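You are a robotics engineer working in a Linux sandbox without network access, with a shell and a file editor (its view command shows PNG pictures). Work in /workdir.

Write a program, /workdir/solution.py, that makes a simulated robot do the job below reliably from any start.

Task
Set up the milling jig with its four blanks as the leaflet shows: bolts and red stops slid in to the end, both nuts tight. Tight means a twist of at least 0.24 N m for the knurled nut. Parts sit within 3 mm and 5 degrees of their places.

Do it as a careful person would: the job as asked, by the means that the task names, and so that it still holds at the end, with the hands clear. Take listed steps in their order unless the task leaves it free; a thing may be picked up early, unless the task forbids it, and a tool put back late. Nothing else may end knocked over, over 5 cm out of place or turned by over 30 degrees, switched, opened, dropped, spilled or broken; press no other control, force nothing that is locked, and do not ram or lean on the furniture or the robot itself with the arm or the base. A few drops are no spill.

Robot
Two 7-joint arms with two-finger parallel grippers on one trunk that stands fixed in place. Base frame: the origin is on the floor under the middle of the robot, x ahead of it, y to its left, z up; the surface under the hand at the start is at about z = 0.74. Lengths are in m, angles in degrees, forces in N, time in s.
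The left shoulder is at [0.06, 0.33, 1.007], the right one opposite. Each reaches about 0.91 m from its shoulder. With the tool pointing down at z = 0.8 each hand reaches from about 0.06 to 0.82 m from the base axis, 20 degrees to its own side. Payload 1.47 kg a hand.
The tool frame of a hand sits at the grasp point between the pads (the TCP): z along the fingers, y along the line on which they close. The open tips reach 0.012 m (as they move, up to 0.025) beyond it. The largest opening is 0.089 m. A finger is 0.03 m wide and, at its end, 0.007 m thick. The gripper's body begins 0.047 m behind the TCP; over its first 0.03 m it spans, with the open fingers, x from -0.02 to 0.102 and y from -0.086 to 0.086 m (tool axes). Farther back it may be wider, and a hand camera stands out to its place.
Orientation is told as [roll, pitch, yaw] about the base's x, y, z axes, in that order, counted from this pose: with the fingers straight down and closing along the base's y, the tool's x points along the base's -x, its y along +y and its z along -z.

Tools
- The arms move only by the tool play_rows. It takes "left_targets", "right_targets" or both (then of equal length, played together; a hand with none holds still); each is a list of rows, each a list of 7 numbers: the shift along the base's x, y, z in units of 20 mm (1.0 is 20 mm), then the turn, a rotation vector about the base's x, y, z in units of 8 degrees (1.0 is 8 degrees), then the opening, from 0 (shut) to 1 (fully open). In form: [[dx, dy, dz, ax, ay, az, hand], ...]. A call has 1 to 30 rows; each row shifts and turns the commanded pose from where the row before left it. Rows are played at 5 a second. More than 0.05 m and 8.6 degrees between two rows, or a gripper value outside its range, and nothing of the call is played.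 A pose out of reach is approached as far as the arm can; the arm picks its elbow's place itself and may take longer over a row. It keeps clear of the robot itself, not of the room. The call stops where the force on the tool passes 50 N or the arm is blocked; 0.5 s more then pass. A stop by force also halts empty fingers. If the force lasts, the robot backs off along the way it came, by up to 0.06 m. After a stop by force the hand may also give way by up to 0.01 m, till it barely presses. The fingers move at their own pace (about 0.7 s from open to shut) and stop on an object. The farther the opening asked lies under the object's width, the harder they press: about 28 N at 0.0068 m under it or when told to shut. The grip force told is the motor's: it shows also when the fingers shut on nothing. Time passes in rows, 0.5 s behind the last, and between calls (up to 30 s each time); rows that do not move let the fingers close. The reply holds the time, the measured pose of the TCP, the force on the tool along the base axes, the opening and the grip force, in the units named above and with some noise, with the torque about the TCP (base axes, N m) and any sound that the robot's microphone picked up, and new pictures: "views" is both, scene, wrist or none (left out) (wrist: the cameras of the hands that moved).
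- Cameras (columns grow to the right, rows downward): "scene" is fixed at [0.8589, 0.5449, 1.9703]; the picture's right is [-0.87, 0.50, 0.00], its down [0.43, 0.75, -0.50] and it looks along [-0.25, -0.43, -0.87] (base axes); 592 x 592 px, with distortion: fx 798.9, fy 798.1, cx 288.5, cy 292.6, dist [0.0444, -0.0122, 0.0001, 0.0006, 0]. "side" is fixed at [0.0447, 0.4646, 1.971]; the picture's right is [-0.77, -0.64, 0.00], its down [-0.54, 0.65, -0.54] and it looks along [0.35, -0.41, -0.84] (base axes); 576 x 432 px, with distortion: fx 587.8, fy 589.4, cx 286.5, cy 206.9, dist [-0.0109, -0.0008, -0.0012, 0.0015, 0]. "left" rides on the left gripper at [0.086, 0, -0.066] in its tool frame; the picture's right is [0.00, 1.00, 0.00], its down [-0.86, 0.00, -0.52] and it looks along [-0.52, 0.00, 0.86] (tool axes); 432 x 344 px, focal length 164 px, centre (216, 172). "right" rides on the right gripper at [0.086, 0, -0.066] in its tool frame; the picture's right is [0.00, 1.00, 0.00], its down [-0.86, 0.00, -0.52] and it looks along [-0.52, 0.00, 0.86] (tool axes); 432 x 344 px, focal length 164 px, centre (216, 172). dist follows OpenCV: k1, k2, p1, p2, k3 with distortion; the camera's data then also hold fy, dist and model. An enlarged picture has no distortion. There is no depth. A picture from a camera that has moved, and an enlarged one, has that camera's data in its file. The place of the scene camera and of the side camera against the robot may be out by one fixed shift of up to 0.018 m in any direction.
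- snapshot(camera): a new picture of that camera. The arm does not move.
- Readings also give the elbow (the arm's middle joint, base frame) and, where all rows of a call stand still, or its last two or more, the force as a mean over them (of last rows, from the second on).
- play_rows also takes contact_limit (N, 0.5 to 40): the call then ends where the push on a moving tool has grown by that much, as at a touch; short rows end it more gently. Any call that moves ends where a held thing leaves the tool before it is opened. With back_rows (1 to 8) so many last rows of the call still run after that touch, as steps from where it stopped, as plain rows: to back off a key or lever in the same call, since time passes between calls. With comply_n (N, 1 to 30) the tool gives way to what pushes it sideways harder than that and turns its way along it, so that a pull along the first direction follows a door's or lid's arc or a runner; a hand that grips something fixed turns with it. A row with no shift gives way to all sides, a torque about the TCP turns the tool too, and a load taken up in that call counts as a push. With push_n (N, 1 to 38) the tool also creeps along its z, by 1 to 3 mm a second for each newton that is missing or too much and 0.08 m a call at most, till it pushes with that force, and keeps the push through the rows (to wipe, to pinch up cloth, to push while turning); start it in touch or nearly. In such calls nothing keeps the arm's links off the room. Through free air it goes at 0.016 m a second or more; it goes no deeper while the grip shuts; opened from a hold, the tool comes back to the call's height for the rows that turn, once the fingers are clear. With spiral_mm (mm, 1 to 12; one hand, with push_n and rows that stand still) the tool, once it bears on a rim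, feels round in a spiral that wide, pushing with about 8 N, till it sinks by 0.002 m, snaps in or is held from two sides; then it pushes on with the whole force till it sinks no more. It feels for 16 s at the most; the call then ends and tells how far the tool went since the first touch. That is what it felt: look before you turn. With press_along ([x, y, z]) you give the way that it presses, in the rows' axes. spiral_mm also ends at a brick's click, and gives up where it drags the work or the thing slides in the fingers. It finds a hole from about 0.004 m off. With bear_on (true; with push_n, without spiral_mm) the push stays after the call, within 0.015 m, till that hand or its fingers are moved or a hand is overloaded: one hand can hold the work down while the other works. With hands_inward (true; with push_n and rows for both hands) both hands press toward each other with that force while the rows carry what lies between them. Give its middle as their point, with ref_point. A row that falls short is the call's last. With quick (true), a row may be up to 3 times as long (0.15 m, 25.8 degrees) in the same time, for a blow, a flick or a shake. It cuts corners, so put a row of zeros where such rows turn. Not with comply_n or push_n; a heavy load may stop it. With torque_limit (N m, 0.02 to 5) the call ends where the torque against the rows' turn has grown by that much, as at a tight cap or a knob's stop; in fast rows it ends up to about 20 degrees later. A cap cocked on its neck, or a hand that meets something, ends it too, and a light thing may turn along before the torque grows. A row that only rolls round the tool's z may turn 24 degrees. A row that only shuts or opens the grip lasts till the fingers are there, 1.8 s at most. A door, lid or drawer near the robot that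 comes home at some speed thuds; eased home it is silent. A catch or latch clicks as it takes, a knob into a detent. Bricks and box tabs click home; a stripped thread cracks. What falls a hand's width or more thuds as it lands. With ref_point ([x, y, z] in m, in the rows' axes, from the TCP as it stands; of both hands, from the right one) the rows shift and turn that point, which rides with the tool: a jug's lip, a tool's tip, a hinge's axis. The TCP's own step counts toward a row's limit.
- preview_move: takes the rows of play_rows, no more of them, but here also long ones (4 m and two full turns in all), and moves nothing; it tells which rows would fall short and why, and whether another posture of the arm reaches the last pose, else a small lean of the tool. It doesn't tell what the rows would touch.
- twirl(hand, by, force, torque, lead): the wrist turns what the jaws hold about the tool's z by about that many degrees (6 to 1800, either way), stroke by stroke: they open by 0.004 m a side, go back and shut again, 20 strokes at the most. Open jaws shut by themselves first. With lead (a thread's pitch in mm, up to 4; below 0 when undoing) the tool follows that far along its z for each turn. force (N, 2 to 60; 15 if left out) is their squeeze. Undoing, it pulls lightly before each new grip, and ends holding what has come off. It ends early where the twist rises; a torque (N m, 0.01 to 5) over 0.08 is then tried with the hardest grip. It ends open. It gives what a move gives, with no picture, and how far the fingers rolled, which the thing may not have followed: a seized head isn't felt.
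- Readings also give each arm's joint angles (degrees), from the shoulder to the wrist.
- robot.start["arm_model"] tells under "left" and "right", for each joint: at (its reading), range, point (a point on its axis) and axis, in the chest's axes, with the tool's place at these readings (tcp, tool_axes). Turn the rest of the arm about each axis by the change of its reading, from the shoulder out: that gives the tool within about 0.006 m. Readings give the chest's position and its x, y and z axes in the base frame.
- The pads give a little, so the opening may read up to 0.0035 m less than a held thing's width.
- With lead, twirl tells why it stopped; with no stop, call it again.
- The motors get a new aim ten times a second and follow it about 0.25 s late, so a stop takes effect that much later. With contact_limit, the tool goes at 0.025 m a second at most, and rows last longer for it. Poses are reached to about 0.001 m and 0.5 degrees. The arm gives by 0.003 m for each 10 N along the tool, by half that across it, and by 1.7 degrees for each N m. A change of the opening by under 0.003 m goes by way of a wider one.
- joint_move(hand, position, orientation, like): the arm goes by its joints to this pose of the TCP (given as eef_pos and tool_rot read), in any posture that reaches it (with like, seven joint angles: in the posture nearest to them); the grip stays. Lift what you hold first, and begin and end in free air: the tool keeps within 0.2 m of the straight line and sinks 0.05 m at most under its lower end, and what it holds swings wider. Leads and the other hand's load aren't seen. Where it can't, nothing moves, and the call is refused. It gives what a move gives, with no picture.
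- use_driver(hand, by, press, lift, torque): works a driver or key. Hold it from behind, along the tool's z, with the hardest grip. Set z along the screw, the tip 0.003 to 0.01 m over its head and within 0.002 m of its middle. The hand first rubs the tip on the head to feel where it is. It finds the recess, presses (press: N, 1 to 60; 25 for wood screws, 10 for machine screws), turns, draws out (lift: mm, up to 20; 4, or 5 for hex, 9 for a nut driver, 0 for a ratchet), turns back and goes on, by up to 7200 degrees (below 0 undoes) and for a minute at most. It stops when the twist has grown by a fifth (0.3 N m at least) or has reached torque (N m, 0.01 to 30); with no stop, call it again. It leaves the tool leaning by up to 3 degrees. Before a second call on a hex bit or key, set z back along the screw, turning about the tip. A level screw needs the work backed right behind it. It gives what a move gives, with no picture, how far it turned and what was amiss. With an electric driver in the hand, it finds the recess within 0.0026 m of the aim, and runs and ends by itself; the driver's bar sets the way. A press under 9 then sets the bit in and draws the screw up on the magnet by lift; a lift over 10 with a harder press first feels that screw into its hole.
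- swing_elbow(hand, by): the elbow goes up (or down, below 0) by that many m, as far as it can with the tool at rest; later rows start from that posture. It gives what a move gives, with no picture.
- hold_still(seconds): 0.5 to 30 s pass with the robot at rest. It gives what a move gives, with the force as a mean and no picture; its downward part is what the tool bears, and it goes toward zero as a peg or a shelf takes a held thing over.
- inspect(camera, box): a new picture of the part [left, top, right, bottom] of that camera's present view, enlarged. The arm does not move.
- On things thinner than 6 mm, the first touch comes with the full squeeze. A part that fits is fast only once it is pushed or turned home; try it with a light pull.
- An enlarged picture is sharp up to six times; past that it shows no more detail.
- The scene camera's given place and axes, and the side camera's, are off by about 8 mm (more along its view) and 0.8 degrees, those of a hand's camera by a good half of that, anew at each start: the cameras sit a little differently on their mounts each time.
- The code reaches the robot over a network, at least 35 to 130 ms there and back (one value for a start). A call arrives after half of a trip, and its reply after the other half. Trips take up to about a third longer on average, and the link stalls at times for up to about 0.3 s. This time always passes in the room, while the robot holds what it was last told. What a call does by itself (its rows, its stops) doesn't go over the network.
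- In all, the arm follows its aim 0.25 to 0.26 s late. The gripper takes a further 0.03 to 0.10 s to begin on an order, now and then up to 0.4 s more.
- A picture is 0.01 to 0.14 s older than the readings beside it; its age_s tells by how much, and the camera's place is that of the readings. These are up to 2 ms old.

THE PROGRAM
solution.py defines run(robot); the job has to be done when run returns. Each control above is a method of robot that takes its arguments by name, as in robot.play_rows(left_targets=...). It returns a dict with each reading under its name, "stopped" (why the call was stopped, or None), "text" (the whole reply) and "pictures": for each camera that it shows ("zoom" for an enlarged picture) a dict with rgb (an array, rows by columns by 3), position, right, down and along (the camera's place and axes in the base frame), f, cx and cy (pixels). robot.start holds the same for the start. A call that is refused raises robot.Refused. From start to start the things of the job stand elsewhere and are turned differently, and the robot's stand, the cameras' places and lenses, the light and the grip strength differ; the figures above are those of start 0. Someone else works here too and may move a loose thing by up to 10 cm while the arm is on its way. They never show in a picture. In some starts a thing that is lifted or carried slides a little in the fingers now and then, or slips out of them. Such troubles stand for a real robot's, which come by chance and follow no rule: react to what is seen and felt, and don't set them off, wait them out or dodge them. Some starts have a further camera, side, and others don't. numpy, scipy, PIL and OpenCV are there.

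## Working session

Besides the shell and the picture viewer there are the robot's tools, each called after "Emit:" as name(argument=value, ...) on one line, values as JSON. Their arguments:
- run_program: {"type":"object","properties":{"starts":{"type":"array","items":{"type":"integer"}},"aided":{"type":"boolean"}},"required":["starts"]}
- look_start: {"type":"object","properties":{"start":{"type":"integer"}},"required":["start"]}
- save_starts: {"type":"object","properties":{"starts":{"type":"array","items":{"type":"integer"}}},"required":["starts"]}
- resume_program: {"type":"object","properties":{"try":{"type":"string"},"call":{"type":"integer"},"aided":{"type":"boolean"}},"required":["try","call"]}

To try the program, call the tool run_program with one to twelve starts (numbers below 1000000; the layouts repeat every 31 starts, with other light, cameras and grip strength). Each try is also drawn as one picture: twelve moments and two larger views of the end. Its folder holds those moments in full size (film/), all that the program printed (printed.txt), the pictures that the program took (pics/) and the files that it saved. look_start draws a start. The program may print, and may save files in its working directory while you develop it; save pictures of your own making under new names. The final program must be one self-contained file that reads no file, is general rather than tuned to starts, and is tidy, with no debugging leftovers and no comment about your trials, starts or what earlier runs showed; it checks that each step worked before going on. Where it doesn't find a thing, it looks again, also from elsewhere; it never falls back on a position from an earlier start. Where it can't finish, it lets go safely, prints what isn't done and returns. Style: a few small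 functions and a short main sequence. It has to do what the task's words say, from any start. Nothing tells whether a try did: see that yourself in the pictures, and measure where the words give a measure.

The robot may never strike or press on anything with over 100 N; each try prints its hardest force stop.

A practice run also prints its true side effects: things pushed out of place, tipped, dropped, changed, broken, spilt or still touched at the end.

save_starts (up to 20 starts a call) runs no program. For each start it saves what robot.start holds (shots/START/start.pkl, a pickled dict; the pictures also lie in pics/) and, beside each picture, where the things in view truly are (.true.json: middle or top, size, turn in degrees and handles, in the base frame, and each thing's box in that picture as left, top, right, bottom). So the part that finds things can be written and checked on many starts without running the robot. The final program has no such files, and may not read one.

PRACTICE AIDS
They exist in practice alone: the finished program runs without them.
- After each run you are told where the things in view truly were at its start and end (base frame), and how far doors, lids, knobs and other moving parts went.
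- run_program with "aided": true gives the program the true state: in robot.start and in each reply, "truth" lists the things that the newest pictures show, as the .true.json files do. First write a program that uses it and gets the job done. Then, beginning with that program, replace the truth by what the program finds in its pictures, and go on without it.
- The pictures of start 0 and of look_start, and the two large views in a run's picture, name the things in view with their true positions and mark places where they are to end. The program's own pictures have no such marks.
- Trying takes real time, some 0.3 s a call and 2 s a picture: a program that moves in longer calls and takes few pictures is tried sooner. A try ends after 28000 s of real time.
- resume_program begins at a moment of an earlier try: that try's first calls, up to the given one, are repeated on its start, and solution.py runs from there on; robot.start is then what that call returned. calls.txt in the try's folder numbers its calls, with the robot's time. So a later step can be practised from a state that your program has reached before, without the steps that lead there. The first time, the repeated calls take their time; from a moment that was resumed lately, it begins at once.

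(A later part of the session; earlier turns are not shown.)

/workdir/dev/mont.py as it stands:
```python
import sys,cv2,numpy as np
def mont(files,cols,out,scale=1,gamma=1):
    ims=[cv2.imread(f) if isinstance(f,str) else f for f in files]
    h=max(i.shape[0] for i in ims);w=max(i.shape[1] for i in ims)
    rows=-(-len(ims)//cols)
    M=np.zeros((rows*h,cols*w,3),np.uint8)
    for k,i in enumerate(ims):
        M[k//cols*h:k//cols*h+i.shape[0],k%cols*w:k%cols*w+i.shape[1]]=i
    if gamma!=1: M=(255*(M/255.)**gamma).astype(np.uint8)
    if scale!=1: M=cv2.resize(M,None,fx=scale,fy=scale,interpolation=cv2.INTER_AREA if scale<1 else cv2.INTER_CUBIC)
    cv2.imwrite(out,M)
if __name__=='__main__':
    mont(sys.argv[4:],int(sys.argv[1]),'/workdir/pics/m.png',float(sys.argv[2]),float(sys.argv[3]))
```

```bash
cd /workdir/runs/008_start0; grep -v seen log.txt | cut -c1-260 | sed -n '28,200p'; python /workdir/dev/mont.py 4 0.55 1 d0*.jpg
```

```text
  92.9       . play_rows {'right_targets': 14} [ 659.1 -231.9  910.8] [-168.9   -0.2    0.1] F [-0.2 -0.1  0.7] M [-0.03 -0.01  0.02] o 0.0206 j [ 27  31 -23  86  13  66 -10] 
  92.9    gone []
  94.3       . play_rows {'right_targets': 2} [ 658.4 -230.4  884.1] [-168.9   -0.2   -0. ] F [-0.2  0.1 -0.3] M [ 0.01 -0.02  0.02] o 0.0206 j [ 27  32 -22  89  13  62 -10] 
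  94.3    measure bolt [-0.6163  0.3113  0.    ] -0.8917 0.7357
  94.3       pic d001_measure_bolt
  95.7       . play_rows {'right_targets': 2} [ 658.7 -231.6  868.6] [-169.4   -0.1   -0. ] F [-0.2 -0.1 -1. ] M [0.01 0.   0.01] o 0.0206 j [ 28  34 -24  90  15  60 -11] 
  96.6       . play_rows {'right_targets': 2} [ 658.6 -231.6  867.4] [-169.4   -0.1   -0. ] F [-0.1 -0.5 -0.2] M [-0.03  0.02  0.01] o 0.0206 j [ 28  34 -24  90  15  60 -11] 
  99.8       . play_rows {'right_targets': 2, 'contact_limit': 4} [ 658.6 -229.5  801.1] [-169.8    0.2   -0. ] F [0.7 0.2 0.5] M [0.   0.02 0.  ] o 0.0206 j [ 27  39 -22  93  17  51 -12] 
 100.9       . play_rows {'right_targets': 1} [ 658.7 -229.7  801.3] [-169.8    0.2   -0. ] F [ 0.  -0.7 -0.5] M [-0.01  0.01  0.  ] o 0.0101 j [ 27  39 -22  93  17  51 -12] 
 104.7       . play_rows {'right_targets': 16} [465.2  41.3 945.1] [-180.     0.4    0.1] F [-0.1 -1.1 -0.9] M [ 0.01  0.01 -0.02] o 0.0101 j [ 57  16 -16 101   5  64  39] 
 106.2       . play_rows {'right_targets': 5} [463.4  42.2 852.5] [179.6   0.5  -0.1] F [ 0.1 -0.1 -1.5] M [0.01 0.02 0.01] o 0.0101 j [ 56  22 -14 108   7  50  39] 
 106.2    hold bolt [ 0.2984 -0.5207  0.    ] [-0.1667  0.      0.    ] | slid [-1.8737 -0.5779  2.8601] [0.0724 1.4288 0.0129] [0.6738 0.6681]
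 106.2    jig [ 0.2495 -0.0488  0.2957] -0.05149 0.8108
 106.2       pic d002_sight_bolt
 107.7       . play_rows {'right_targets': 2} [464.5  43.1 824.8] [179.6  -0.2   0.1] F [-0.5  0.4 -0.8] M [ 0.01 -0.01 -0.04] o 0.0101 j [ 55  26 -14 108   8  47  38] 
 108.6       . play_rows {'right_targets': 2} [463.3  42.2 826.9] [-179.9    0.5   -0.1] F [ 0.  -0.1 -0.6] M [-0.02 -0.02  0.02] o 0.0101 j [ 55  25 -14 109   7  46  38] 
 109.5       . play_rows {'right_targets': 2} [464.5  42.2 825.3] [-179.9    0.     0.1] F [-0.1 -0.5 -0.9] M [0.06 0.   0.  ] o 0.0101 j [ 55  25 -14 109   8  47  37] 
 110.5       . play_rows {'right_targets': 2} [464.1  41.7 825.8] [179.5   0.    0.1] F [-0.5  0.  -1.2] M [0.03 0.   0.02] o 0.0101 j [ 55  25 -14 109   8  47  38] 
 111.5       . play_rows {'right_targets': 2} [464.6  42.1 825.7] [-180.     0.3   -0.3] F [ 0.2 -0.1 -0.7] M [ 0.01  0.   -0.01] o 0.0101 j [ 55  25 -14 109   8  46  37] 
 112.6       . play_rows {'right_targets': 1, 'contact_limit': 2.5} [463.8  42.4 820.9] [-180.     0.4    0.1] F [0.1 0.  1.1] M [-0.01  0.02  0.01] o 0.0101 j [ 55  25 -14 109   8  46  38] stopped in row 1 (right hand): the force on the tool changed by as muc
 112.6         | right joints allow a turn about the tool's z of: [170.0, -250.0] | stopped in row 1 (right hand): the force on the tool changed by as much as was asked; the commanded pose now lies on the row's line, as far along as the tool got
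 112.6    apron -0.9977
 116.7       . play_rows {'right_targets': 2, 'contact_limit': 8} [542.3  42.6 821.1] [-179.9    0.     0.2] F [ 0.3 -0.5  1.3] M [-0.02  0.01  0.  ] o 0.0101 j [ 48  36 -13  92   9  53  32] stopped in row 2 (right hand): the force on the tool changed by as mu
 116.7         | right joints allow a turn about the tool's z of: [160.0, -240.0] | stopped in row 2 (right hand): the force on the tool changed by as much as was asked; the commanded pose now lies on the row's line, as far along as the tool got
 116.7    slid to [ 0.0802  0.5072 -0.4828]
 118.1       . play_rows {'right_targets': 1} [542.2  42.5 820.1] [-179.9    0.2   -0.3] F [ 0.3 -0.9 -0.1] M [0.01 0.   0.03] o 0.0198 j [ 48  36 -13  92   9  52  32] 
 119.7       . play_rows {'right_targets': 5} [543.2  42.6 911.1] [-179.9    0.3   -0.3] F [-0.6 -0.6  0.5] M [ 0.03 -0.01  0.04] o 0.0198 j [ 48  30 -13  87   7  64  33] 
 119.7    measure bolt [0.2599 0.6458 0.    ] 6 0.6809
 119.7       pic d003_measure_bolt
 119.7 PLAN bolt   right room  7.0 from [ 0.742 -0.255] yaw -172 lean  0 w 10 shift 0 psi 182 -> [ 0.542 -0.139] yaw  150 psi 128 
 123.5       . play_rows {'right_targets': 14} [ 741.2 -255.4  912.5] [-172.4    0.     0.3] F [0.1 0.8 1.1] M [-0.02  0.   -0.02] o 0.0198 j [ 15  51 -18  53  14  79  -7] 
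 123.5    gone []
 125.2       . play_rows {'right_targets': 2} [ 742.  -255.1  884.6] [-171.9   -0.3   -0. ] F [ 0.1 -0.2  0.9] M [ 0.    0.02 -0.05] o 0.0198 j [ 15  52 -17  55  14  75  -8] 
 125.2    measure bolt [ 0.2259 -0.043   0.    ] -1.042 0.7475
 125.2       pic d004_measure_bolt
 126.4       . play_rows {'right_targets': 2} [ 742.2 -253.8  867.3] [-172.8    0.1   -0. ] F [-0.4  0.5  0.3] M [0.01 0.   0.01] o 0.0198 j [ 16  52 -17  58  14  72  -7] 
 127.4       . play_rows {'right_targets': 2} [ 742.8 -255.2  867.6] [-173.3    0.1   -0. ] F [-0.6  0.3 -0.8] M [-0.01  0.01  0.03] o 0.0198 j [ 15  52 -18  58  14  72  -7] 
 128.3       . play_rows {'right_targets': 2} [ 742.2 -253.9  866.4] [-172.8    0.1   -0. ] F [-0.6  0.8  0. ] M [-0.01 -0.01  0.01] o 0.0198 j [ 16  52 -17  58  14  72  -7] 
 129.3       . play_rows {'right_targets': 2} [ 743.  -254.7  867. ] [-173.1   -0.2   -0.1] F [-0.7  0.1  0.5] M [ 0.05 -0.02  0.01] o 0.0198 j [ 15  52 -17  57  14  73  -7] 
 132.4       . play_rows {'right_targets': 2, 'contact_limit': 4} [ 742.7 -255.2  801.8] [-173.1   -0.2   -0.1] F [0.4 0.  0.4] M [ 0.02 -0.01 -0.02] o 0.0198 j [ 15  56 -16  62  15  64  -8] 
 133.3       . play_rows {'right_targets': 1} [ 742.3 -255.4  801.7] [-173.2    0.    -0. ] F [ 0.2 -0.4 -0.9] M [ 0.01 -0.01 -0.01] o 0.01 j [ 15  55 -16  62  15  64  -8] 
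 137.1       . play_rows {'right_targets': 16} [ 461.1 -138.7  946. ] [149.9  -0.2   0.4] F [ 0.1 -0.2 -1.3] M [ 0.03 -0.03 -0.01] o 0.01 j [ 41  -4 -15 124  -1  60  56] 
 138.7       . play_rows {'right_targets': 5} [ 465.4 -138.6  852.2] [150.    0.1  -0.3] F [ 0.   0.1 -1.8] M [-0.04 -0.01  0.01] o 0.01 j [ 40   5 -15 132   2  43  54] 
 139.6       . play_rows {'right_targets': 2} [ 463.4 -139.8  851.9] [149.5   0.1   0.2] F [-0.3  0.1 -1.1] M [ 0.    0.04 -0.01] o 0.01 j [ 40   5 -15 132   2  44  55] 
 139.6    hold bolt [ 0.0785  0.6521 -0.    ] [0.9171 0.     0.    ] | slid [-2.3322  0.7298  3.8952] [1.416  0.4668 0.3203] [0.7129 0.7092]
 139.6    jig [0.2515 0.0729 0.2084] -0.02559 0.8203
 139.6       pic d005_sight_bolt
 141.1       . play_rows {'right_targets': 2} [ 463.1 -139.1  825.9] [149.    0.2  -0.4] F [ 1.  -0.6  0.1] M [0.   0.01 0.02] o 0.01 j [ 40   8 -14 133   3  39  54] 
 142.0       . play_rows {'right_targets': 2} [ 463.5 -138.3  825.9] [149.   -0.3   0.2] F [ 0.6  0.1 -1.2] M [-0.01  0.   -0.03] o 0.01 j [ 40   8 -14 132   4  40  54] 
 143.0       . play_rows {'right_targets': 2} [ 464.3 -138.3  825.4] [149.    0.2   0.1] F [ 0.  -0.3 -0.8] M [ 0.   -0.02  0.  ] o 0.01 j [ 40   8 -14 133   3  39  54] 
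 143.9       . play_rows {'right_targets': 2} [ 464.4 -138.4  826.2] [148.5   0.2   0.1] F [ 0.4 -0.1 -0.9] M [ 0.03 -0.01 -0.02] o 0.01 j [ 40   8 -14 133   3  39  55] 
 144.9       . play_rows {'right_targets': 2} [ 462.9 -138.7  824.9] [149.   -0.4  -0.3] F [-0.1  0.2 -0.4] M [ 0.03 -0.01  0.  ] o 0.01 j [ 39   8 -14 133   4  39  53] 
 145.9       . play_rows {'right_targets': 1, 'contact_limit': 2.5} [ 463.1 -138.   821.2] [149.    0.1  -0. ] F [-0.5  0.1  0.6] M [-0.08 -0.06  0.01] o 0.01 j [ 40   9 -14 133   3  38  54] stopped in row 1 (right hand): the force on the tool changed by as mu
 145.9         | right joints allow a turn about the tool's z of: [120.0, -230.0] | stopped in row 1 (right hand): the force on the tool changed by as much as was asked; the commanded pose now lies on the row's line, as far along as the tool got
 145.9    apron -0.947
 150.1       . play_rows {'right_targets': 2, 'contact_limit': 8} [ 541.6 -138.6  821.3] [149.1  -0.5  -0.1] F [-0.3  3.1 -0.4] M [ 0.07  0.   -0.02] o 0.01 j [ 34  20 -14 116   8  44  47] stopped in row 2 (right hand): the force on the tool changed by as much
 150.1         | right joints allow a turn about the tool's z of: [160.0, -260.0] | stopped in row 2 (right hand): the force on the tool changed by as much as was asked; the commanded pose now lies on the row's line, as far along as the tool got
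 150.1    slid to [-0.2037 -0.054  -0.6321]
 151.1       . play_rows {'right_targets': 1} [ 541.6 -141.   820.4] [148.6   0.1  -0.1] F [ 0.   0.3 -0.2] M [-0.02  0.   -0.02] o 0.0202 j [ 35  20 -14 117   7  43  48] 
 152.6       . play_rows {'right_targets': 5} [ 541.6 -138.9  911.9] [148.6   0.1  -0.1] F [ 0.1 -0.3 -0.1] M [0.02 0.   0.  ] o 0.0202 j [ 35  12 -15 112   4  57  50] 
 152.6    measure bolt [0.0379 0.1225 0.    ] -6 0.6125
 152.6       pic d006_measure_bolt
 152.6 PLAN blank  right room  7.0 from [0.398 0.039] yaw -130 lean  0 w 58 shift 0 psi 183 -> [0.372 0.02 ] yaw -130 psi 182 ASIDE
 156.4       . play_rows {'right_targets': 13} [397.7  39.6 913.6] [-130.1   -0.3    0.3] F [ 0.1 -0.1  1.3] M [0.03 0.04 0.01] o 0.0682 j [ 45   9   3 115  -1  56  -2] 
 156.4    gone []
 157.9       . play_rows {'right_targets': 3} [400.1  39.2 841.6] [-129.7   -0.2   -0.2] F [-0.1 -0.1  0. ] M [ 0.   -0.04  0.  ] o 0.0682 j [ 44  15   3 120  -1  45  -2] 
 157.9    measure blank [ 0.2767 -0.0487  0.    ] 0 0.8197
 157.9       pic d007_measure_blank
 159.1       . play_rows {'right_targets': 2} [399.2  39.4 825.1] [-130.2    0.    -0.2] F [-0.4 -1.  -0.1] M [-0.02 -0.04  0.02] o 0.0682 j [ 44  17   3 121  -1  43  -2] 
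 160.4       . play_rows {'right_targets': 1, 'contact_limit': 4} [397.7  39.2 805.9] [-130.2    0.1    0.3] F [ 0.2 -0.3  0.3] M [ 0.   -0.02 -0.01] o 0.0682 j [ 45  19   3 122  -2  40  -1] 
 162.0       . play_rows {'right_targets': 1} [397.5  39.4 806. ] [-130.2    0.2    0.5] F [-0.5 -0.1  1.3] M [-0.05 -0.04 -0.02] o 0.0577 j [ 45  19   3 122  -2  40   0] 
 164.0       . play_rows {'right_targets': 7} [371.3  20.5 950.1] [-130.2    0.1    0.4] F [ 0.7 -0.6 -4.9] M [-0.01  0.02 -0.02] o 0.0577 j [ 44   0   5 119   0  60  -1] 
 165.6       . play_rows {'right_targets': 5} [370.4  18.3 841. ] [-130.2    0.1    0.4] F [ 0.2  0.  -5.1] M [-0.01 -0.01 -0.02] o 0.0577 j [ 43   9   5 128  -2  43   0] 
 166.5       . play_rows {'right_targets': 2} [370.5  20.8 841.7] [-130.2    0.1    0.4] F [ 1.1  0.7 -4.7] M [-0.01  0.    0.02] o 0.0577 j [ 43  10   5 128  -2  43   0] 
 166.5    hold blank [-0.4528  0.4171 -0.    ] [-0.  0. -0.] | slid [-0.2492  0.4124 -0.2821] [-0.0002  0.0165 -0.0196] [0.8022 0.8012]
 168.0       . play_rows {'right_targets': 2} [372.5  19.4 811.5] [-130.2    0.3    0.4] F [ 0.9 -0.3 -4.9] M [-0.03  0.02 -0.03] o 0.0577 j [ 47  13   1 129  -1  38  -1] 
 169.3       . play_rows {'right_targets': 1, 'contact_limit': 4} [370.7  21.2 805.9] [-130.2    0.3    0.4] F [ 0.7 -0.4 -3.4] M [ 0.01 -0.02  0.  ] o 0.0577 j [ 47  14   1 129  -1  37   0] stopped in row 1 (right hand): the force on the tool changed by as mu
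 169.3         | right joints allow a turn about the tool's z of: [220.0, -210.0] | stopped in row 1 (right hand): the force on the tool changed by as much as was asked; the commanded pose now lies on the row's line, as far along as the tool got
 170.2       . play_rows {'right_targets': 1} [370.8  21.3 806.1] [-130.2    0.3    0.4] F [ 0.2 -0.8  0.6] M [0.   0.06 0.  ] o 0.0681 j [ 47  14   1 129  -1  37   0] 
 171.8       . play_rows {'right_targets': 5} [370.5  22.6 912.7] [-130.2    0.4    0.4] F [0.4 0.4 0. ] M [ 0.01 -0.02  0.02] o 0.0681 j [ 47   3   2 123  -1  54  -1] 
 171.8    measure blank [0.1    0.8308 0.    ] 0 0.8417
 171.8       pic d008_measure_blank
 171.8 PLAN stop   right room  7.0 from [ 0.451 -0.337] yaw  -28 lean  0 w 11 shift 0 psi 332 -> [0.505 0.041] yaw    0 psi 319 
 175.7       . play_rows {'right_targets': 15} [ 436.3 -330.7  910.8] [-28.3   0.3   0.4] F [0.6 0.1 0.9] M [-0.04 -0.02 -0.02] o 0.0212 j [  35  -17  -35  141  -11   54 -143] 
 176.6       . play_rows {'right_targets': 2} [ 438.1 -329.8  912.4] [-28.3  -0.2  -0.1] F [0.2 1.  0.3] M [ 0.02 -0.02 -0.05] o 0.0212 j [  35  -17  -34  141  -12   54 -142] 
 176.6    gone []
 179.0       . play_rows {'right_targets': 5} [ 438.5 -331.3  825.9] [-28.3  -0.2  -0.1] F [ 0.1 -0.6 -0.8] M [0.01 0.01 0.01] o 0.0212 j [  37   -4  -38  147   -5   36 -148] 
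 179.0    measure stop [ 0.2464 -0.0924  0.    ] 0.3954 0.7
 179.0       pic d009_measure_stop
 180.4       . play_rows {'right_targets': 2} [ 438.  -330.5  808.2] [-28.4   0.2   0. ] F [-0.1 -0.1  0.2] M [ 0.03 -0.01  0.01] o 0.0212 j [  38   -1  -38  147   -1   33 -152] 
 181.3       . play_rows {'right_targets': 2} [ 438.5 -329.6  806.9] [-27.8   0.2   0. ] F [0.3 0.2 0. ] M [-0.02  0.02 -0.02] o 0.0212 j [  38    0  -38  147    0   33 -152] 
 182.3       . play_rows {'right_targets': 2} [ 438.7 -331.3  808.1] [-27.9  -0.3   0. ] F [-0.2  0.6  0.3] M [ 0.04 -0.02  0.01] o 0.0212 j [  37   -1  -38  148   -1   33 -152] 
 183.2       . play_rows {'right_targets': 2} [ 438.8 -330.   807.5] [-27.8   0.2  -0.1] F [0.1 0.4 0.2] M [ 0.02  0.   -0.04] o 0.0212 j [  38    0  -38  147    0   33 -152] 
 184.5       . play_rows {'right_targets': 1, 'contact_limit': 4} [ 439.6 -330.4  787.7] [-28.4  -0.2  -0.1] F [0.5 0.  1.5] M [-0.03  0.02  0.  ] o 0.0212 j [  37    4  -37  148    4   29 -155] 
 185.4       . play_rows {'right_targets': 1} [ 439.6 -330.4  787.9] [-28.4  -0.2  -0.1] F [ 0.2 -0.4 -0.5] M [ 0.01  0.01 -0.01] o 0.0115 j [  37    4  -37  148    4   29 -155] 
 189.2       . play_rows {'right_targets': 16} [441.3  42.4 931.9] [-0.3 -0.2 -0.1] F [-0.1  0.5 -0.5] M [ 0.01 -0.03  0.  ] o 0.0115 j [  58   14  -15  106    4   61 -138] 
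 190.8       . play_rows {'right_targets': 5} [441.8  42.9 840.1] [-0.4 -0.1 -0.1] F [ 0.5  0.8 -0.1] M [-0.01  0.04  0.02] o 0.0115 j [  56   21  -13  112    6   47 -140] 
 191.7       . play_rows {'right_targets': 2} [442.1  41.6 837.2] [-0.4 -0.1 -0.1] F [ 0.   0.4 -1. ] M [-0.01  0.01  0.01] o 0.0115 j [  56   21  -13  113    6   47 -140] 
 191.7    hold stop [-0.3045 -0.2999 -0.    ] [0.2239 0.     0.    ] | slid [-1.6647 -0.4588  1.6417] [-0.7288 -0.2266 -0.0008] [0.5389 0.592]
 191.7    SLID
 191.7    jig [0.0547 0.0115 0.2403] 0.02953 0.8247
 191.7       pic d010_sight_stop
 193.2       . play_rows {'right_targets': 2} [439.8  41.8 814. ] [ 0.1 -0.2  0. ] F [ 0.2  0.5 -0.8] M [-0.01  0.04  0.04] o 0.0115 j [  56   23  -12  114    7   44 -140] 
 194.1       . play_rows {'right_targets': 2} [441.   42.5 813.6] [0.6 0.3 0.2] F [-0.4 -0.3  0.1] M [ 0.   -0.02 -0.03] o 0.0115 j [  55   24  -12  113    7   44 -141] 
 195.1       . play_rows {'right_targets': 2} [440.7  41.8 814.6] [ 0.1  0.1 -0.5] F [-0.1  0.  -0.3] M [ 0.05 -0.04 -0.03] o 0.0115 j [  56   23  -12  113    6   44 -140] 
 196.1       . play_rows {'right_targets': 2} [440.6  41.8 814.6] [ 0.6 -0.2  0. ] F [ 0.3  0.2 -1. ] M [ 0.    0.02 -0.04] o 0.0115 j [  55   23  -12  114    6   44 -141] 
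 197.0       . play_rows {'right_targets': 2} [440.6  41.4 813.5] [ 0.1 -0.2 -0.1] F [ 0.3  0.  -0.1] M [ 0.   -0.02 -0.01] o 0.0115 j [  55   23  -12  114    6   44 -140] 
 198.1       . play_rows {'right_targets': 1, 'contact_limit': 2.5} [439.6  41.9 808.1] [ 0.5 -0.1  0.1] F [ 0.8 -0.1  0.8] M [-0.01 -0.01 -0.04] o 0.0115 j [  55   24  -11  114    7   43 -141] stopped in row 1 (right hand): the force on the tool changed by as
 198.1         | right joints allow a turn about the tool's z of: [350.0, -40.0] | stopped in row 1 (right hand): the force on the tool changed by as much as was asked; the commanded pose now lies on the row's line, as far along as the tool got
 198.1    apron -2.088
 200.8       . play_rows {'right_targets': 2, 'contact_limit': 8} [493.1  42.1 808.4] [ 0.5  0.2 -0.3] F [-2.5 -0.6  3.2] M [ 0.05 -0.06 -0.07] o 0.0115 j [  50   30  -11  103    7   47 -145] 
 200.8    slid to [ 2.5937 -0.0289 -1.4778]
 203.5       . play_rows {'right_targets': 2, 'contact_limit': 15} [442.2  43.3 809. ] [ 0.   0.1 -0.3] F [-0.7  1.  -0.8] M [ 0.02 -0.02 -0.02] o 0.0115 j [  54   24  -10  113    6   44 -140] 
 205.5       . play_rows {'right_targets': 7} [440.4  41.2 934. ] [ 0.5 -0.1  0.2] F [-0.4  0.1 -0.6] M [-0.06  0.02  0.02] o 0.0115 j [  53   13   -9  106    2   60 -138] 
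 207.0       . play_rows {'right_targets': 5} [439.4  42.9 839.3] [ 0.1  0.2 -0.2] F [-0.2  0.1 -0.6] M [ 0.01 -0.02 -0.01] o 0.0115 j [  55   21  -11  112    5   48 -139] 
 207.0    hold stop [ 0.9152  0.3366 -0.    ] [0.4091 0.     0.    ] | slid [0.7254 0.344  0.1063] [ 0.3963 -0.1736  0.0003] [0.5734 0.585]
 207.0    jig [-0.4861  0.025   0.1668] 0.05463 0.8439
 207.0       pic d011_sight_stop
 208.5       . play_rows {'right_targets': 2} [441.3  42.1 814.1] [ 0.1  0.3 -0.2] F [ 0.6 -0.5 -1. ] M [ 0.02 -0.06  0.01] o 0.0115 j [  54   23  -10  113    6   44 -140] 
 209.4       . play_rows {'right_targets': 2} [441.1  42.  814.1] [ 0.1 -0.   0.3] F [-0.3 -0.7 -0.9] M [-0.02 -0.02 -0.03] o 0.0115 j [  54   23  -10  114    6   44 -140] 
 210.4       . play_rows {'right_targets': 2} [440.6  40.9 814. ] [-0.4 -0.2 -0.5] F [ 1.1  0.1 -0.8] M [-0.01  0.02  0.  ] o 0.0115 j [  54   23  -11  114    5   44 -139] 
 211.3       . play_rows {'right_targets': 2} [440.6  42.2 813.6] [ 0.1 -0.   0.3] F [-0.1  0.2 -0.4] M [ 0.   -0.02 -0.02] o 0.0115 j [  54   23  -10  114    6   44 -140] 
 212.3       . play_rows {'right_targets': 2} [441.5  41.7 813.7] [ 0.1  0.3 -0.2] F [-0.8  0.4 -0.1] M [-0.01  0.03 -0.01] o 0.0115 j [  54   24  -10  113    6   44 -140] 
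 213.5       . play_rows {'right_targets': 1, 'contact_limit': 2.5} [440.5  42.2 808. ] [-0.4 -0.2 -0.4] F [ 0.2 -0.7  0.8] M [-0.01  0.02 -0.03] o 0.0115 j [  54   24  -10  114    6   43 -139] stopped in row 1 (right hand): the force on the tool changed by as
 213.5         | right joints allow a turn about the tool's z of: [350.0, -40.0] | stopped in row 1 (right hand): the force on the tool changed by as much as was asked; the commanded pose now lies on the row's line, as far along as the tool got
 213.5    apron -2.114
 216.2       . play_rows {'right_targets': 2, 'contact_limit': 8} [493.1  42.3 808.2] [ 0.  -0.  -0.1] F [-3.8 -0.9  3. ] M [ 0.    0.01 -0.01] o 0.0115 j [  49   30  -10  104    6   47 -144] 
 216.2    slid to [ 2.2134  0.3729 -1.6044]
 218.8       . play_rows {'right_targets': 2, 'contact_limit': 15} [441.   42.1 808.3] [0.1 0.1 0.1] F [0.  0.4 0.3] M [ 0.   -0.03 -0.02] o 0.0115 j [  52   24   -8  114    5   43 -140] 
 220.8       . play_rows {'right_targets': 7} [441.9  39.8 934.7] [0.1 0.3 0.2] F [ 0.9 -0.8 -0.2] M [-0.02 -0.02 -0.04] o 0.0115 j [  51   13   -8  106    2   61 -138] 
 222.3       . play_rows {'right_targets': 5} [441.7  42.3 839.3] [-0.5 -0.  -0.3] F [-1.   0.5  0.3] M [0.02 0.   0.  ] o 0.0115 j [  53   21  -10  112    4   48 -138] 
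 222.3    hold stop [-0.5422 -0.0816  0.    ] [-0.0456  0.      0.    ] | slid [-0.3128 -0.0896 -0.452 ] [-0.0116 -0.2975 -0.0003] [0.6067 0.583]
 222.3    jig [-0.4267  0.0891  0.3977] 0.03836 0.8317
 222.3       pic d012_sight_stop
 223.7       . play_rows {'right_targets': 2} [440.6  42.7 815.5] [ 0.1 -0.  -0.3] F [-0.8 -0.9 -0.3] M [ 0.01 -0.02 -0.01] o 0.0115 j [  53   23   -9  113    5   44 -139] 
 224.6       . play_rows {'right_targets': 2} [440.3  42.  813.9] [ 0.1 -0.3  0.2] F [ 0.2  0.9 -0.8] M [ 0.02 -0.01 -0.02] o 0.0115 j [  53   23   -9  114    5   43 -139] 
 225.7       . play_rows {'right_targets': 1, 'contact_limit': 2.5} [440.6  42.  808.3] [ 0.  -0.1 -0.3] F [-0.3 -1.1  1. ] M [-0.03  0.02  0.02] o 0.0115 j [  52   24   -9  114    5   43 -139] stopped in row 1 (right hand): the force on the tool changed by as
 225.7         | right joints allow a turn about the tool's z of: [350.0, -40.0] | stopped in row 1 (right hand): the force on the tool changed by as much as was asked; the commanded pose now lies on the row's line, as far along as the tool got
 225.7    apron -2.045
 228.4       . play_rows {'right_targets': 2, 'contact_limit': 8} [493.1  41.6 808.3] [0.1 0.1 0.1] F [-1.3  2.1  0.3] M [ 0.08  0.03 -0.01] o 0.0115 j [  48   30   -8  104    6   47 -143] 
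 228.4    slid to [ 2.6971 -0.4513 -1.7355]
 231.2       . play_rows {'right_targets': 2, 'contact_limit': 15} [441.   43.3 809.3] [ 0.1 -0.   0. ] F [ 0.7  0.  -0.2] M [ 0.    0.01 -0.05] o 0.0115 j [  51   24   -7  113    4   43 -139] 
```

View /workdir/pics/m.png

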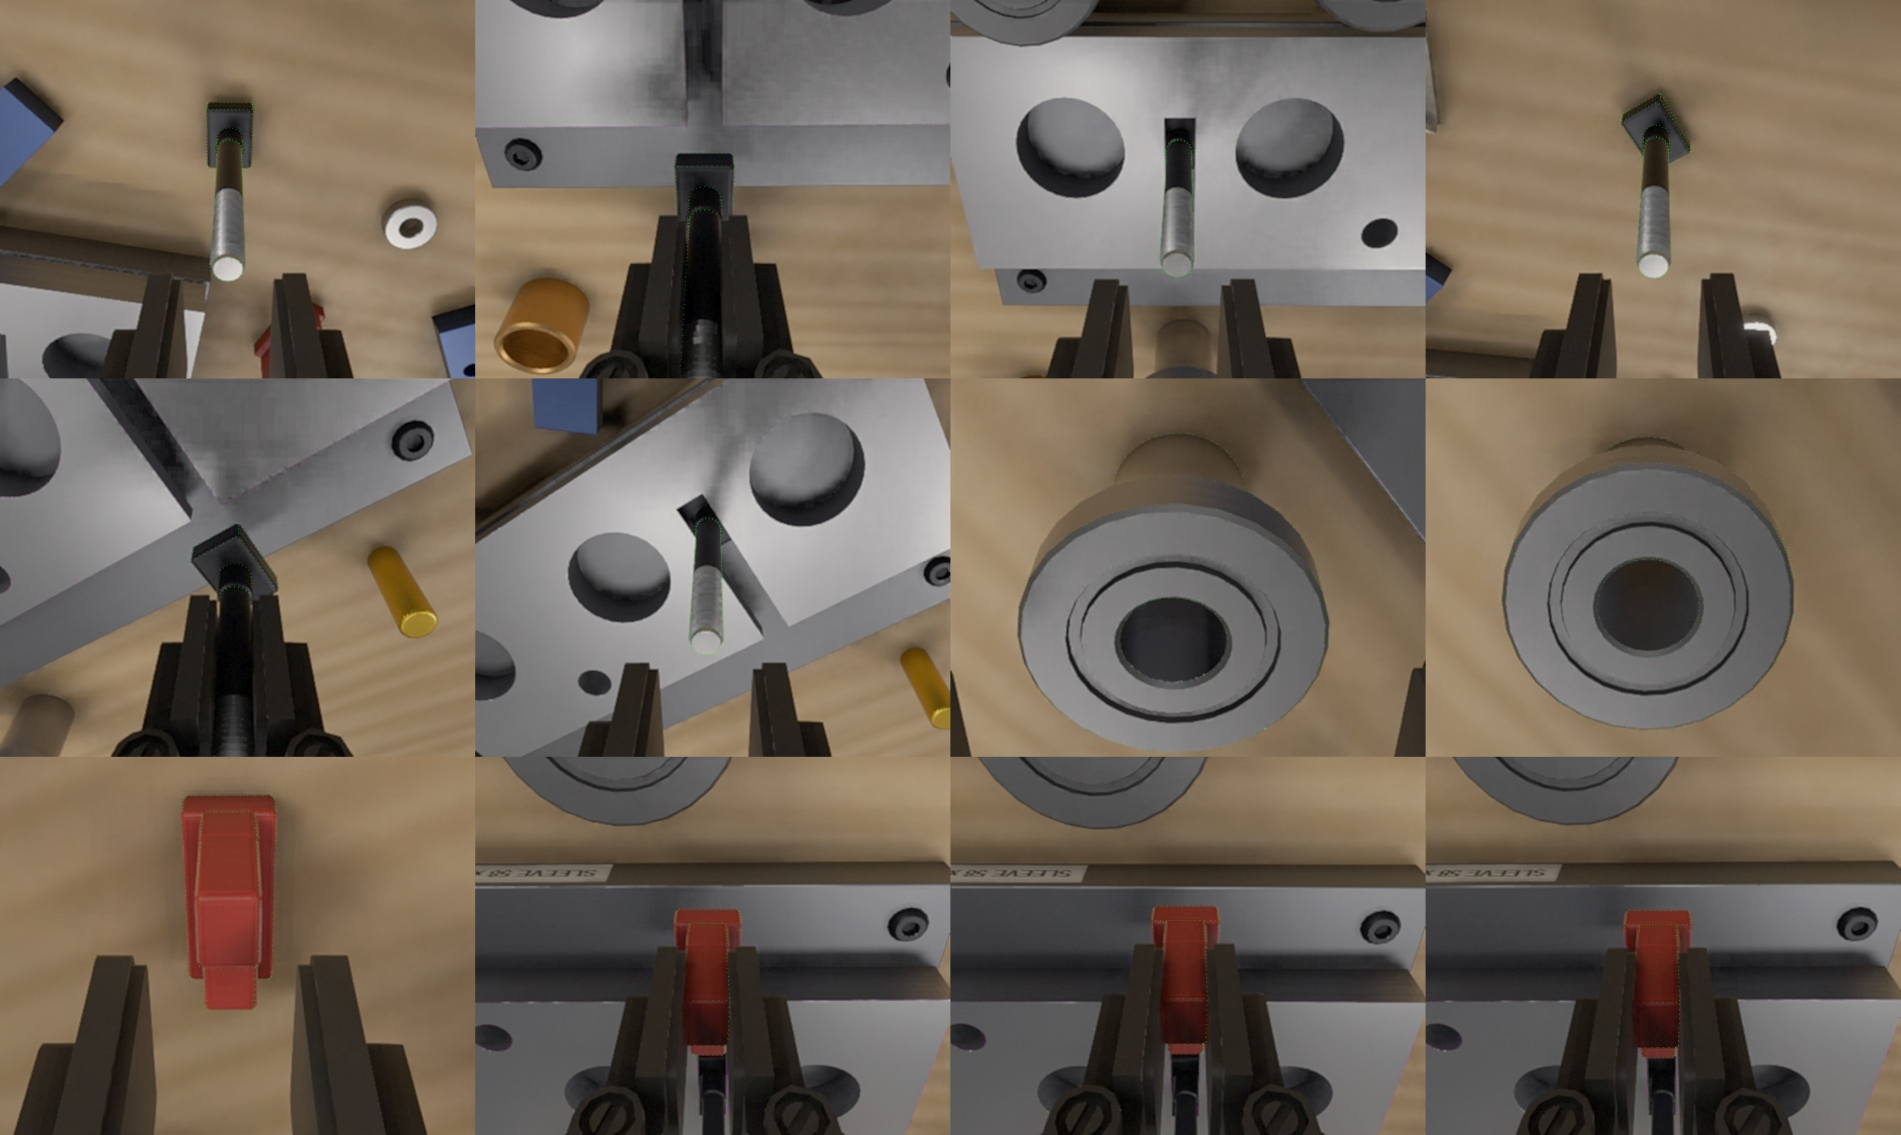

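```bash
cd /workdir/runs/006_start7; cut -c1-200 printed.txt | head -70; sed -n '/^def run/,$p' solution.py | head -50
```

```text
jm 4.7 [0.4502, -0.3007, 1.0002] [-0.1, 0.0, -90.2] [7.3, -16.1, -2.6, 128.0, -0.8, 68.2, -84.8] 1.3049 None 3
.1533]
right_eef_pos: [0.4502, -0.3007, 1.0002]
right_tool_rot: [-0.1, 0.0, -90.2]
right_ft_force: [0.4, -0.5, -1.1]
right_moment: [0.02, 0.01, -0.01]
right_opening: 0.0889
right_grip_force: 0.1
right_joint angles: [7.3, -16.1, -2.6, 128.0, -0.8, 68.2, -84.8]
right_elbow: [0.0279, -0.3354, 1.3049]
chest position: [0.0001, 0.0, 1.0069]
chest axes: [[1.0, 0.0, 0.0], [0.0, 1.0, 0.0], [0.0, 0.0, 1.0]]
((0.6, 0, 0.92), 0) 8.1 [0.6002, -0.0003, 0.9194] [-0.2, 0.0, -0.1] [22.4, 35.3, 12.9, 76.4, -8.1, 69.2, -144.0] 1.2156 None 5
((0.4, -0.45, 0.9), -200) 14.1 [0.3998, -0.4505, 0.8992] [-0.2, 0.1, 159.8] [-7.8, -16.3, -11.6, 145.3, -4.0, 50.6, 3.8] 1.3035 None 9
((0.62, 0, 0.92), -90) 17.9 [0.6203, 0.002, 0.9201] [0.0, 0.1, -90.0] [21.8, 39.8, 13.7, 69.1, -9.0, 72.0, -54.8] 1.1999 None 11
((0.33, -0.2, 0.9), -40) 20.8 [0.33, -0.2017, 0.9002] [0.1, -0.1, -40.0] [14.7, -30.1, 10.6, 156.0, 6.6, 53.7, -119.9] 1.2867 None 13
((0.62, 0, 0.92), -270) 28.2 [0.6194, 0.0025, 0.9209] [0.0, 0.2, 90.3] [24.1, 39.5, 10.4, 69.0, -7.1, 72.2, 124.0] 1.2025 None 18
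((0.7, -0.4, 0.9), -300) 31.4 [0.6986, -0.4006, 0.8992] [0.1, -0.1, 60.2] [-5.2, 37.7, -1.7, 75.0, 1.2, 67.3, 112.8] 1.2063 None 19
((0.62, 0.05, 0.92), 0) 40.6 [0.62, 0.052, 0.919] [0.1, 0.1, 0.0] [11.6, 55.9, 49.0, 53.9, -38.8, 83.7, -130.5] 1.1424 None 24
((0.5, -0.5, 0.9), -100) 44.6 [0.4996, -0.5002, 0.9003] [-0.1, 0.1, -100.2] [-61.9, 6.5, 41.6, 122.6, -5.3, 52.8, -97.0] 1.2952 None 26
((0.4, 0, 0.9), -100) 48.2 [0.3991, 0.0007, 0.8993] [-0.1, 0.1, -100.2] [-64.4, -19.1, 104.3, 121.5, 22.7, 55.8, -52.4] 1.2779 None 29
((0.5, -0.33, 0.9), -10) 51.6 [0.5008, -0.3318, 0.9013] [-0.2, 0.1, -10.1] [-46.1, -1.0, 45.8, 129.1, 0.7, 51.7, -170.6] 1.3015 None 31
((0.5, -0.33, 0.9), 15) 54.1 [0.4994, -0.3296, 0.9] [-0.1, -0.1, 14.7] [-88.7, 25.9, 94.2, 128.1, -31.0, 57.9, -171.1] 1.2697 None 33
((0.5, -0.33, 0.9), -90) 58.0 [0.4993, -0.3295, 0.8995] [-0.1, -0.1, -90.3] [-99.4, 4.4, 100.3, 129.5, -5.7, 51.6, -85.3] 1.3012 None 35
swing 58.9 [0.4993, -0.3294, 0.8996] [-0.1, -0.1, -90.2] [-99.4, 4.5, 100.2, 129.5, -5.7, 51.6, -85.3] 1.3012 None 36
0.0889
right_grip_force: 0.0
right_joint angles: [-99.4, 4.5, 100.2, 129.5, -5.7, 51.6, -85.3]
right_elbow: [0.1088, -0.3509, 1.3012]
right hand out of reach, approached as far as the arm can: row 1
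chest position: [0.0001, 0.0, 1.0069]
chest axes: [[1.0, 0.0, 0.0], [0.0, 1.0, 0.0], [0.0, 0.0, 1.0]]
fast 60.5 [0.3495, -0.2987, 0.8501] [0.1, -0.1, -90.2] [-127.9, 35.3, 130.9, 160.0, -34.7, 50.4, -57.2] 1.2656 None 38
settle 61.3 [0.3496, -0.2992, 0.8496] [-0.2, -0.1, -90.2] [-127.7, 35.1, 130.6, 159.8, -34.5, 50.5, -57.4] 1.2667 None 38
settle 62.1 [0.3496, -0.2992, 0.8497] [-0.2, -0.1, -90.2] [-127.7, 35.1, 130.6, 159.8, -34.5, 50.5, -57.4] 1.2647 None 39
settle 62.9 [0.3496, -0.2992, 0.8497] [-0.2, -0.1, -90.2] [-127.7, 35.1, 130.7, 159.8, -34.5, 50.5, -57.4] 1.265 None 39
step 0.0002 63.7 [0.3496, -0.2992, 0.8497] [-0.2, -0.1, -90.2] [-127.7, 35.1, 130.6, 159.8, -34.5, 50.5, -57.4] 1.2647 None 40
step 0.0002 64.5 [0.35, -0.2987, 0.8501] [-0.2, -0.1, -90.2] [-127.5, 35.0, 130.6, 159.7, -34.5, 50.6, -57.4] 1.262 None 41
step 0.0005 65.3 [0.3513, -0.2987, 0.8513] [-0.2, -0.1, -90.2] [-127.3, 34.9, 130.6, 159.4, -34.3, 50.7, -57.4] 1.2677 None 42
step -0.0002 66.1 [0.351, -0.2995, 0.851] [-0.2, -0.1, -90.2] [-127.5, 35.1, 130.5, 159.5, -34.4, 50.7, -57.5] 1.2661 None 42
step -0.0005 66.9 [0.3498, -0.2991, 0.85] [-0.2, -0.1, -90.2] [-127.5, 35.1, 130.5, 159.7, -34.6, 50.5, -57.3] 1.2661 None 43
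step 0.001 67.7 [0.3514, -0.2984, 0.8509] [-0.2, -0.1, -90.2] [-127.3, 35.0, 130.5, 159.4, -34.4, 50.7, -57.3] 1.2682 None 44
0 70.1 0.0 [0.3507, -0.2997, 0.7642] [0.6, -0.8, 0.9] stopped in row 1 (right hand): the force on the tool changed by as much as was asked; the commanded pose now lies on the row's line, as far along 
    [0.3506, -0.2998, 0.7642] [0.0, 0.9, 0.2] None
0.1 73.8 0.0078 [0.3504, -0.2997, 0.7652] [0.3, -0.2, 0.7] stopped in row 1 (right hand): the force on the tool changed by as much as was asked; the commanded pose now lies on the row's line, as far a
    [0.3503, -0.2998, 0.7652] [1.3, 0.0, 0.4] None
0.2 77.4 0.018 [0.3504, -0.3001, 0.7655] [0.0, -0.4, 1.6] stopped in row 1 (right hand): the force on the tool changed by as much as was asked; the commanded pose now lies on the row's line, as far al
    [0.3503, -0.3001, 0.7655] [-0.8, -0.7, -0.3] None
0.3 81.2 0.0267 [0.3496, -0.3, 0.7651] [-0.2, 0.5, 1.2] stopped in row 1 (right hand): the force on the tool changed by as much as was asked; the commanded pose now lies on the row's line, as far alon
    [0.3496, -0.3, 0.7651] [-0.2, 0.5, 0.3] None
0.4 84.8 0.036 [0.3499, -0.3005, 0.7646] [0.2, 0.3, 0.7] stopped in row 1 (right hand): the force on the tool changed by as much as was asked; the commanded pose now lies on the row's line, as far alo
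    [0.3499, -0.3006, 0.7646] [0.1, -0.1, 1.3] None
0.5 88.5 0.0427 [0.3505, -0.3004, 0.7637] [0.1, -1.3, 3.3] stopped in row 1 (right hand): the force on the tool changed by as much as was asked; the commanded pose now lies on the row's line, as far a
    [0.3498, -0.3001, 0.7636] [0.9, 0.4, 0.0] None
0.6 92.3 0.0532 [0.3497, -0.2998, 0.7624] [-1.4, -0.8, 0.8] stopped in row 1 (right hand): the force on the tool changed by as much as was asked; the commanded pose now lies on the row's line, as far 
    [0.3497, -0.2996, 0.7624] [0.4, 0.4, 1.0] None
0.7 96.1 0.0621 [0.3496, -0.2996, 0.7605] [-0.2, -0.5, 0.8] stopped in row 1 (right hand): the force on the tool changed by as much as was asked; the commanded pose now lies on the row's line, as far 
    [0.3509, -0.2999, 0.7609] [0.2, 0.0, -0.4] None
0.8 100.0 0.071 [0.3493, -0.2992, 0.7584] [0.4, -0.1, 0.4] stopped in row 1 (right hand): the force on the tool changed by as much as was asked; the commanded pose now lies on the row's line, as far a
    [0.3491, -0.2998, 0.7585] [0.0, -0.5, -0.3] None
0.9 104.0 0.08 [0.3503, -0.2995, 0.7558] [0.1, 0.2, 0.3] stopped in row 1 (right hand): the force on the tool changed by as much as was asked; the commanded pose now lies on the row's line, as far alo
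    [0.3503, -0.2996, 0.7559] [0.2, 0.3, -0.8] None
1 108.2 0.0889 [0.3498, -0.2993, 0.7523] [-0.8, -0.2, 2.5] stopped in row 1 (right hand): the force on the tool changed by as much as was asked; the commanded pose now lies on the row's line, as far a
    [0.3493, -0.3002, 0.7525] [0.7, 0.6, 0.4] None
far 116.4 [0.7731, -0.3309, 0.8794] [0.0, 0.0, -90.2] [-7.9, 71.1, 39.6, 23.9, -37.1, 90.1, -82.7] 1.0634 None 80
_joint angles: [-7.9, 71.1, 39.6, 23.9, -37.1, 90.1, -82.7]
right_elbow: [0.3519, -0.3358, 1.0634]
right hand out of reach, approached as far as the arm can: row 9 (row 9: the arm is stretched; short by 0.009 m and 0.0 degrees)
right joints allow a turn about the tool's z of: [260.0, -90.0]
chest position: [0.0001, 0.0, 1.0069]
def run(robot):
    b=Bot(robot); t=time.time(); h='right'
    def sh(tag):
        r=b.last; print(tag,r['clock'],r[h+'_eef_pos'],r[h+'_tool_rot'],r[h+'_joint angles'],r[h+'_elbow'][2],r['stopped'],round(time.time()-t))
    def sync(yaw=None):
        b.p[h]=np.array(b.last[h+'_eef_pos'])
    b.go('left',[0.35,0.55,1.05])
    b.last=robot.joint_move(hand=h,position=[.45,-.3,1.0],orientation=[0,0,-90],like=[5,-10,0,120,0,50,-90]); sh('jm'); print(b.last['text'][-400:])
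    b.p[h]=np.array([.45,-.3,1.0]); b.a[h]=np.array([0,0,-90.])
    for p,y in [((.6,0,.92),0),((.4,-.45,.9),-200),((.62,0,.92),-90),((.33,-.2,.9),-40),((.62,0,.92),-270),((.7,-.4,.9),-300),((.62,0.05,.92),0),((.5,-.5,.9),-100),((.4,0,.9),-100),((.5,-.33,.9),-10),((.5,-.33,.9),15),((.5,-.33,.9),-90)]:
        b.go(h,p,[0,0,y]); sh(str((p,y))); sync()
    b.last=robot.swing_elbow(hand=h,by=0.1); sh('swing'); print(b.last['text'][-300:])
    b.go(h,(.35,-.3,.85),[0,0,-90],hold=0); sh('fast')
    for i in range(3): b.go(h,hold=0); sh('settle')
    for d in (.0002,.0002,.0005,-.0002,-.0005,.001):
        b.go(h,b.p[h]+[d,d,d],hold=0); sh('step %g'%d)
    for o in (0,.1,.2,.3,.4,.5,.6,.7,.8,.9,1):
        b.go(h,(.35,-.3,.772),op=o,hold=1)
        b.go(h,(.35,-.3,.745),contact_limit=3,hold=0); r=b.last
        print(o,r['clock'],r['right_opening'],r['right_eef_pos'],r['right_ft_force'],r['stopped'])
        b.go(h,hold=3); r=b.last
        print('   ',r['right_eef_pos'],r['right_ft_force'],r['stopped']); sync()
    b.go(h,(.4,-.3,.9));b.go(h,(.7,-.33,.88))
    b.go(h,(.8,-.33,.88),step=.01); sh('far'); print(b.last['text'][-400:]); sync()
    b.go(h,(.6,-.33,.88)); sh('back')
    r=robot.preview_move(right_targets=[[10,0,0,0,0,0,1]]); print(r['text'], r.keys())
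    b.last=robot.joint_move(hand=h,position=[.6,-.33,.88],orientation=[0,0,-90],like=[0,20,0,90,0,70,-90]); sh('jm')
```

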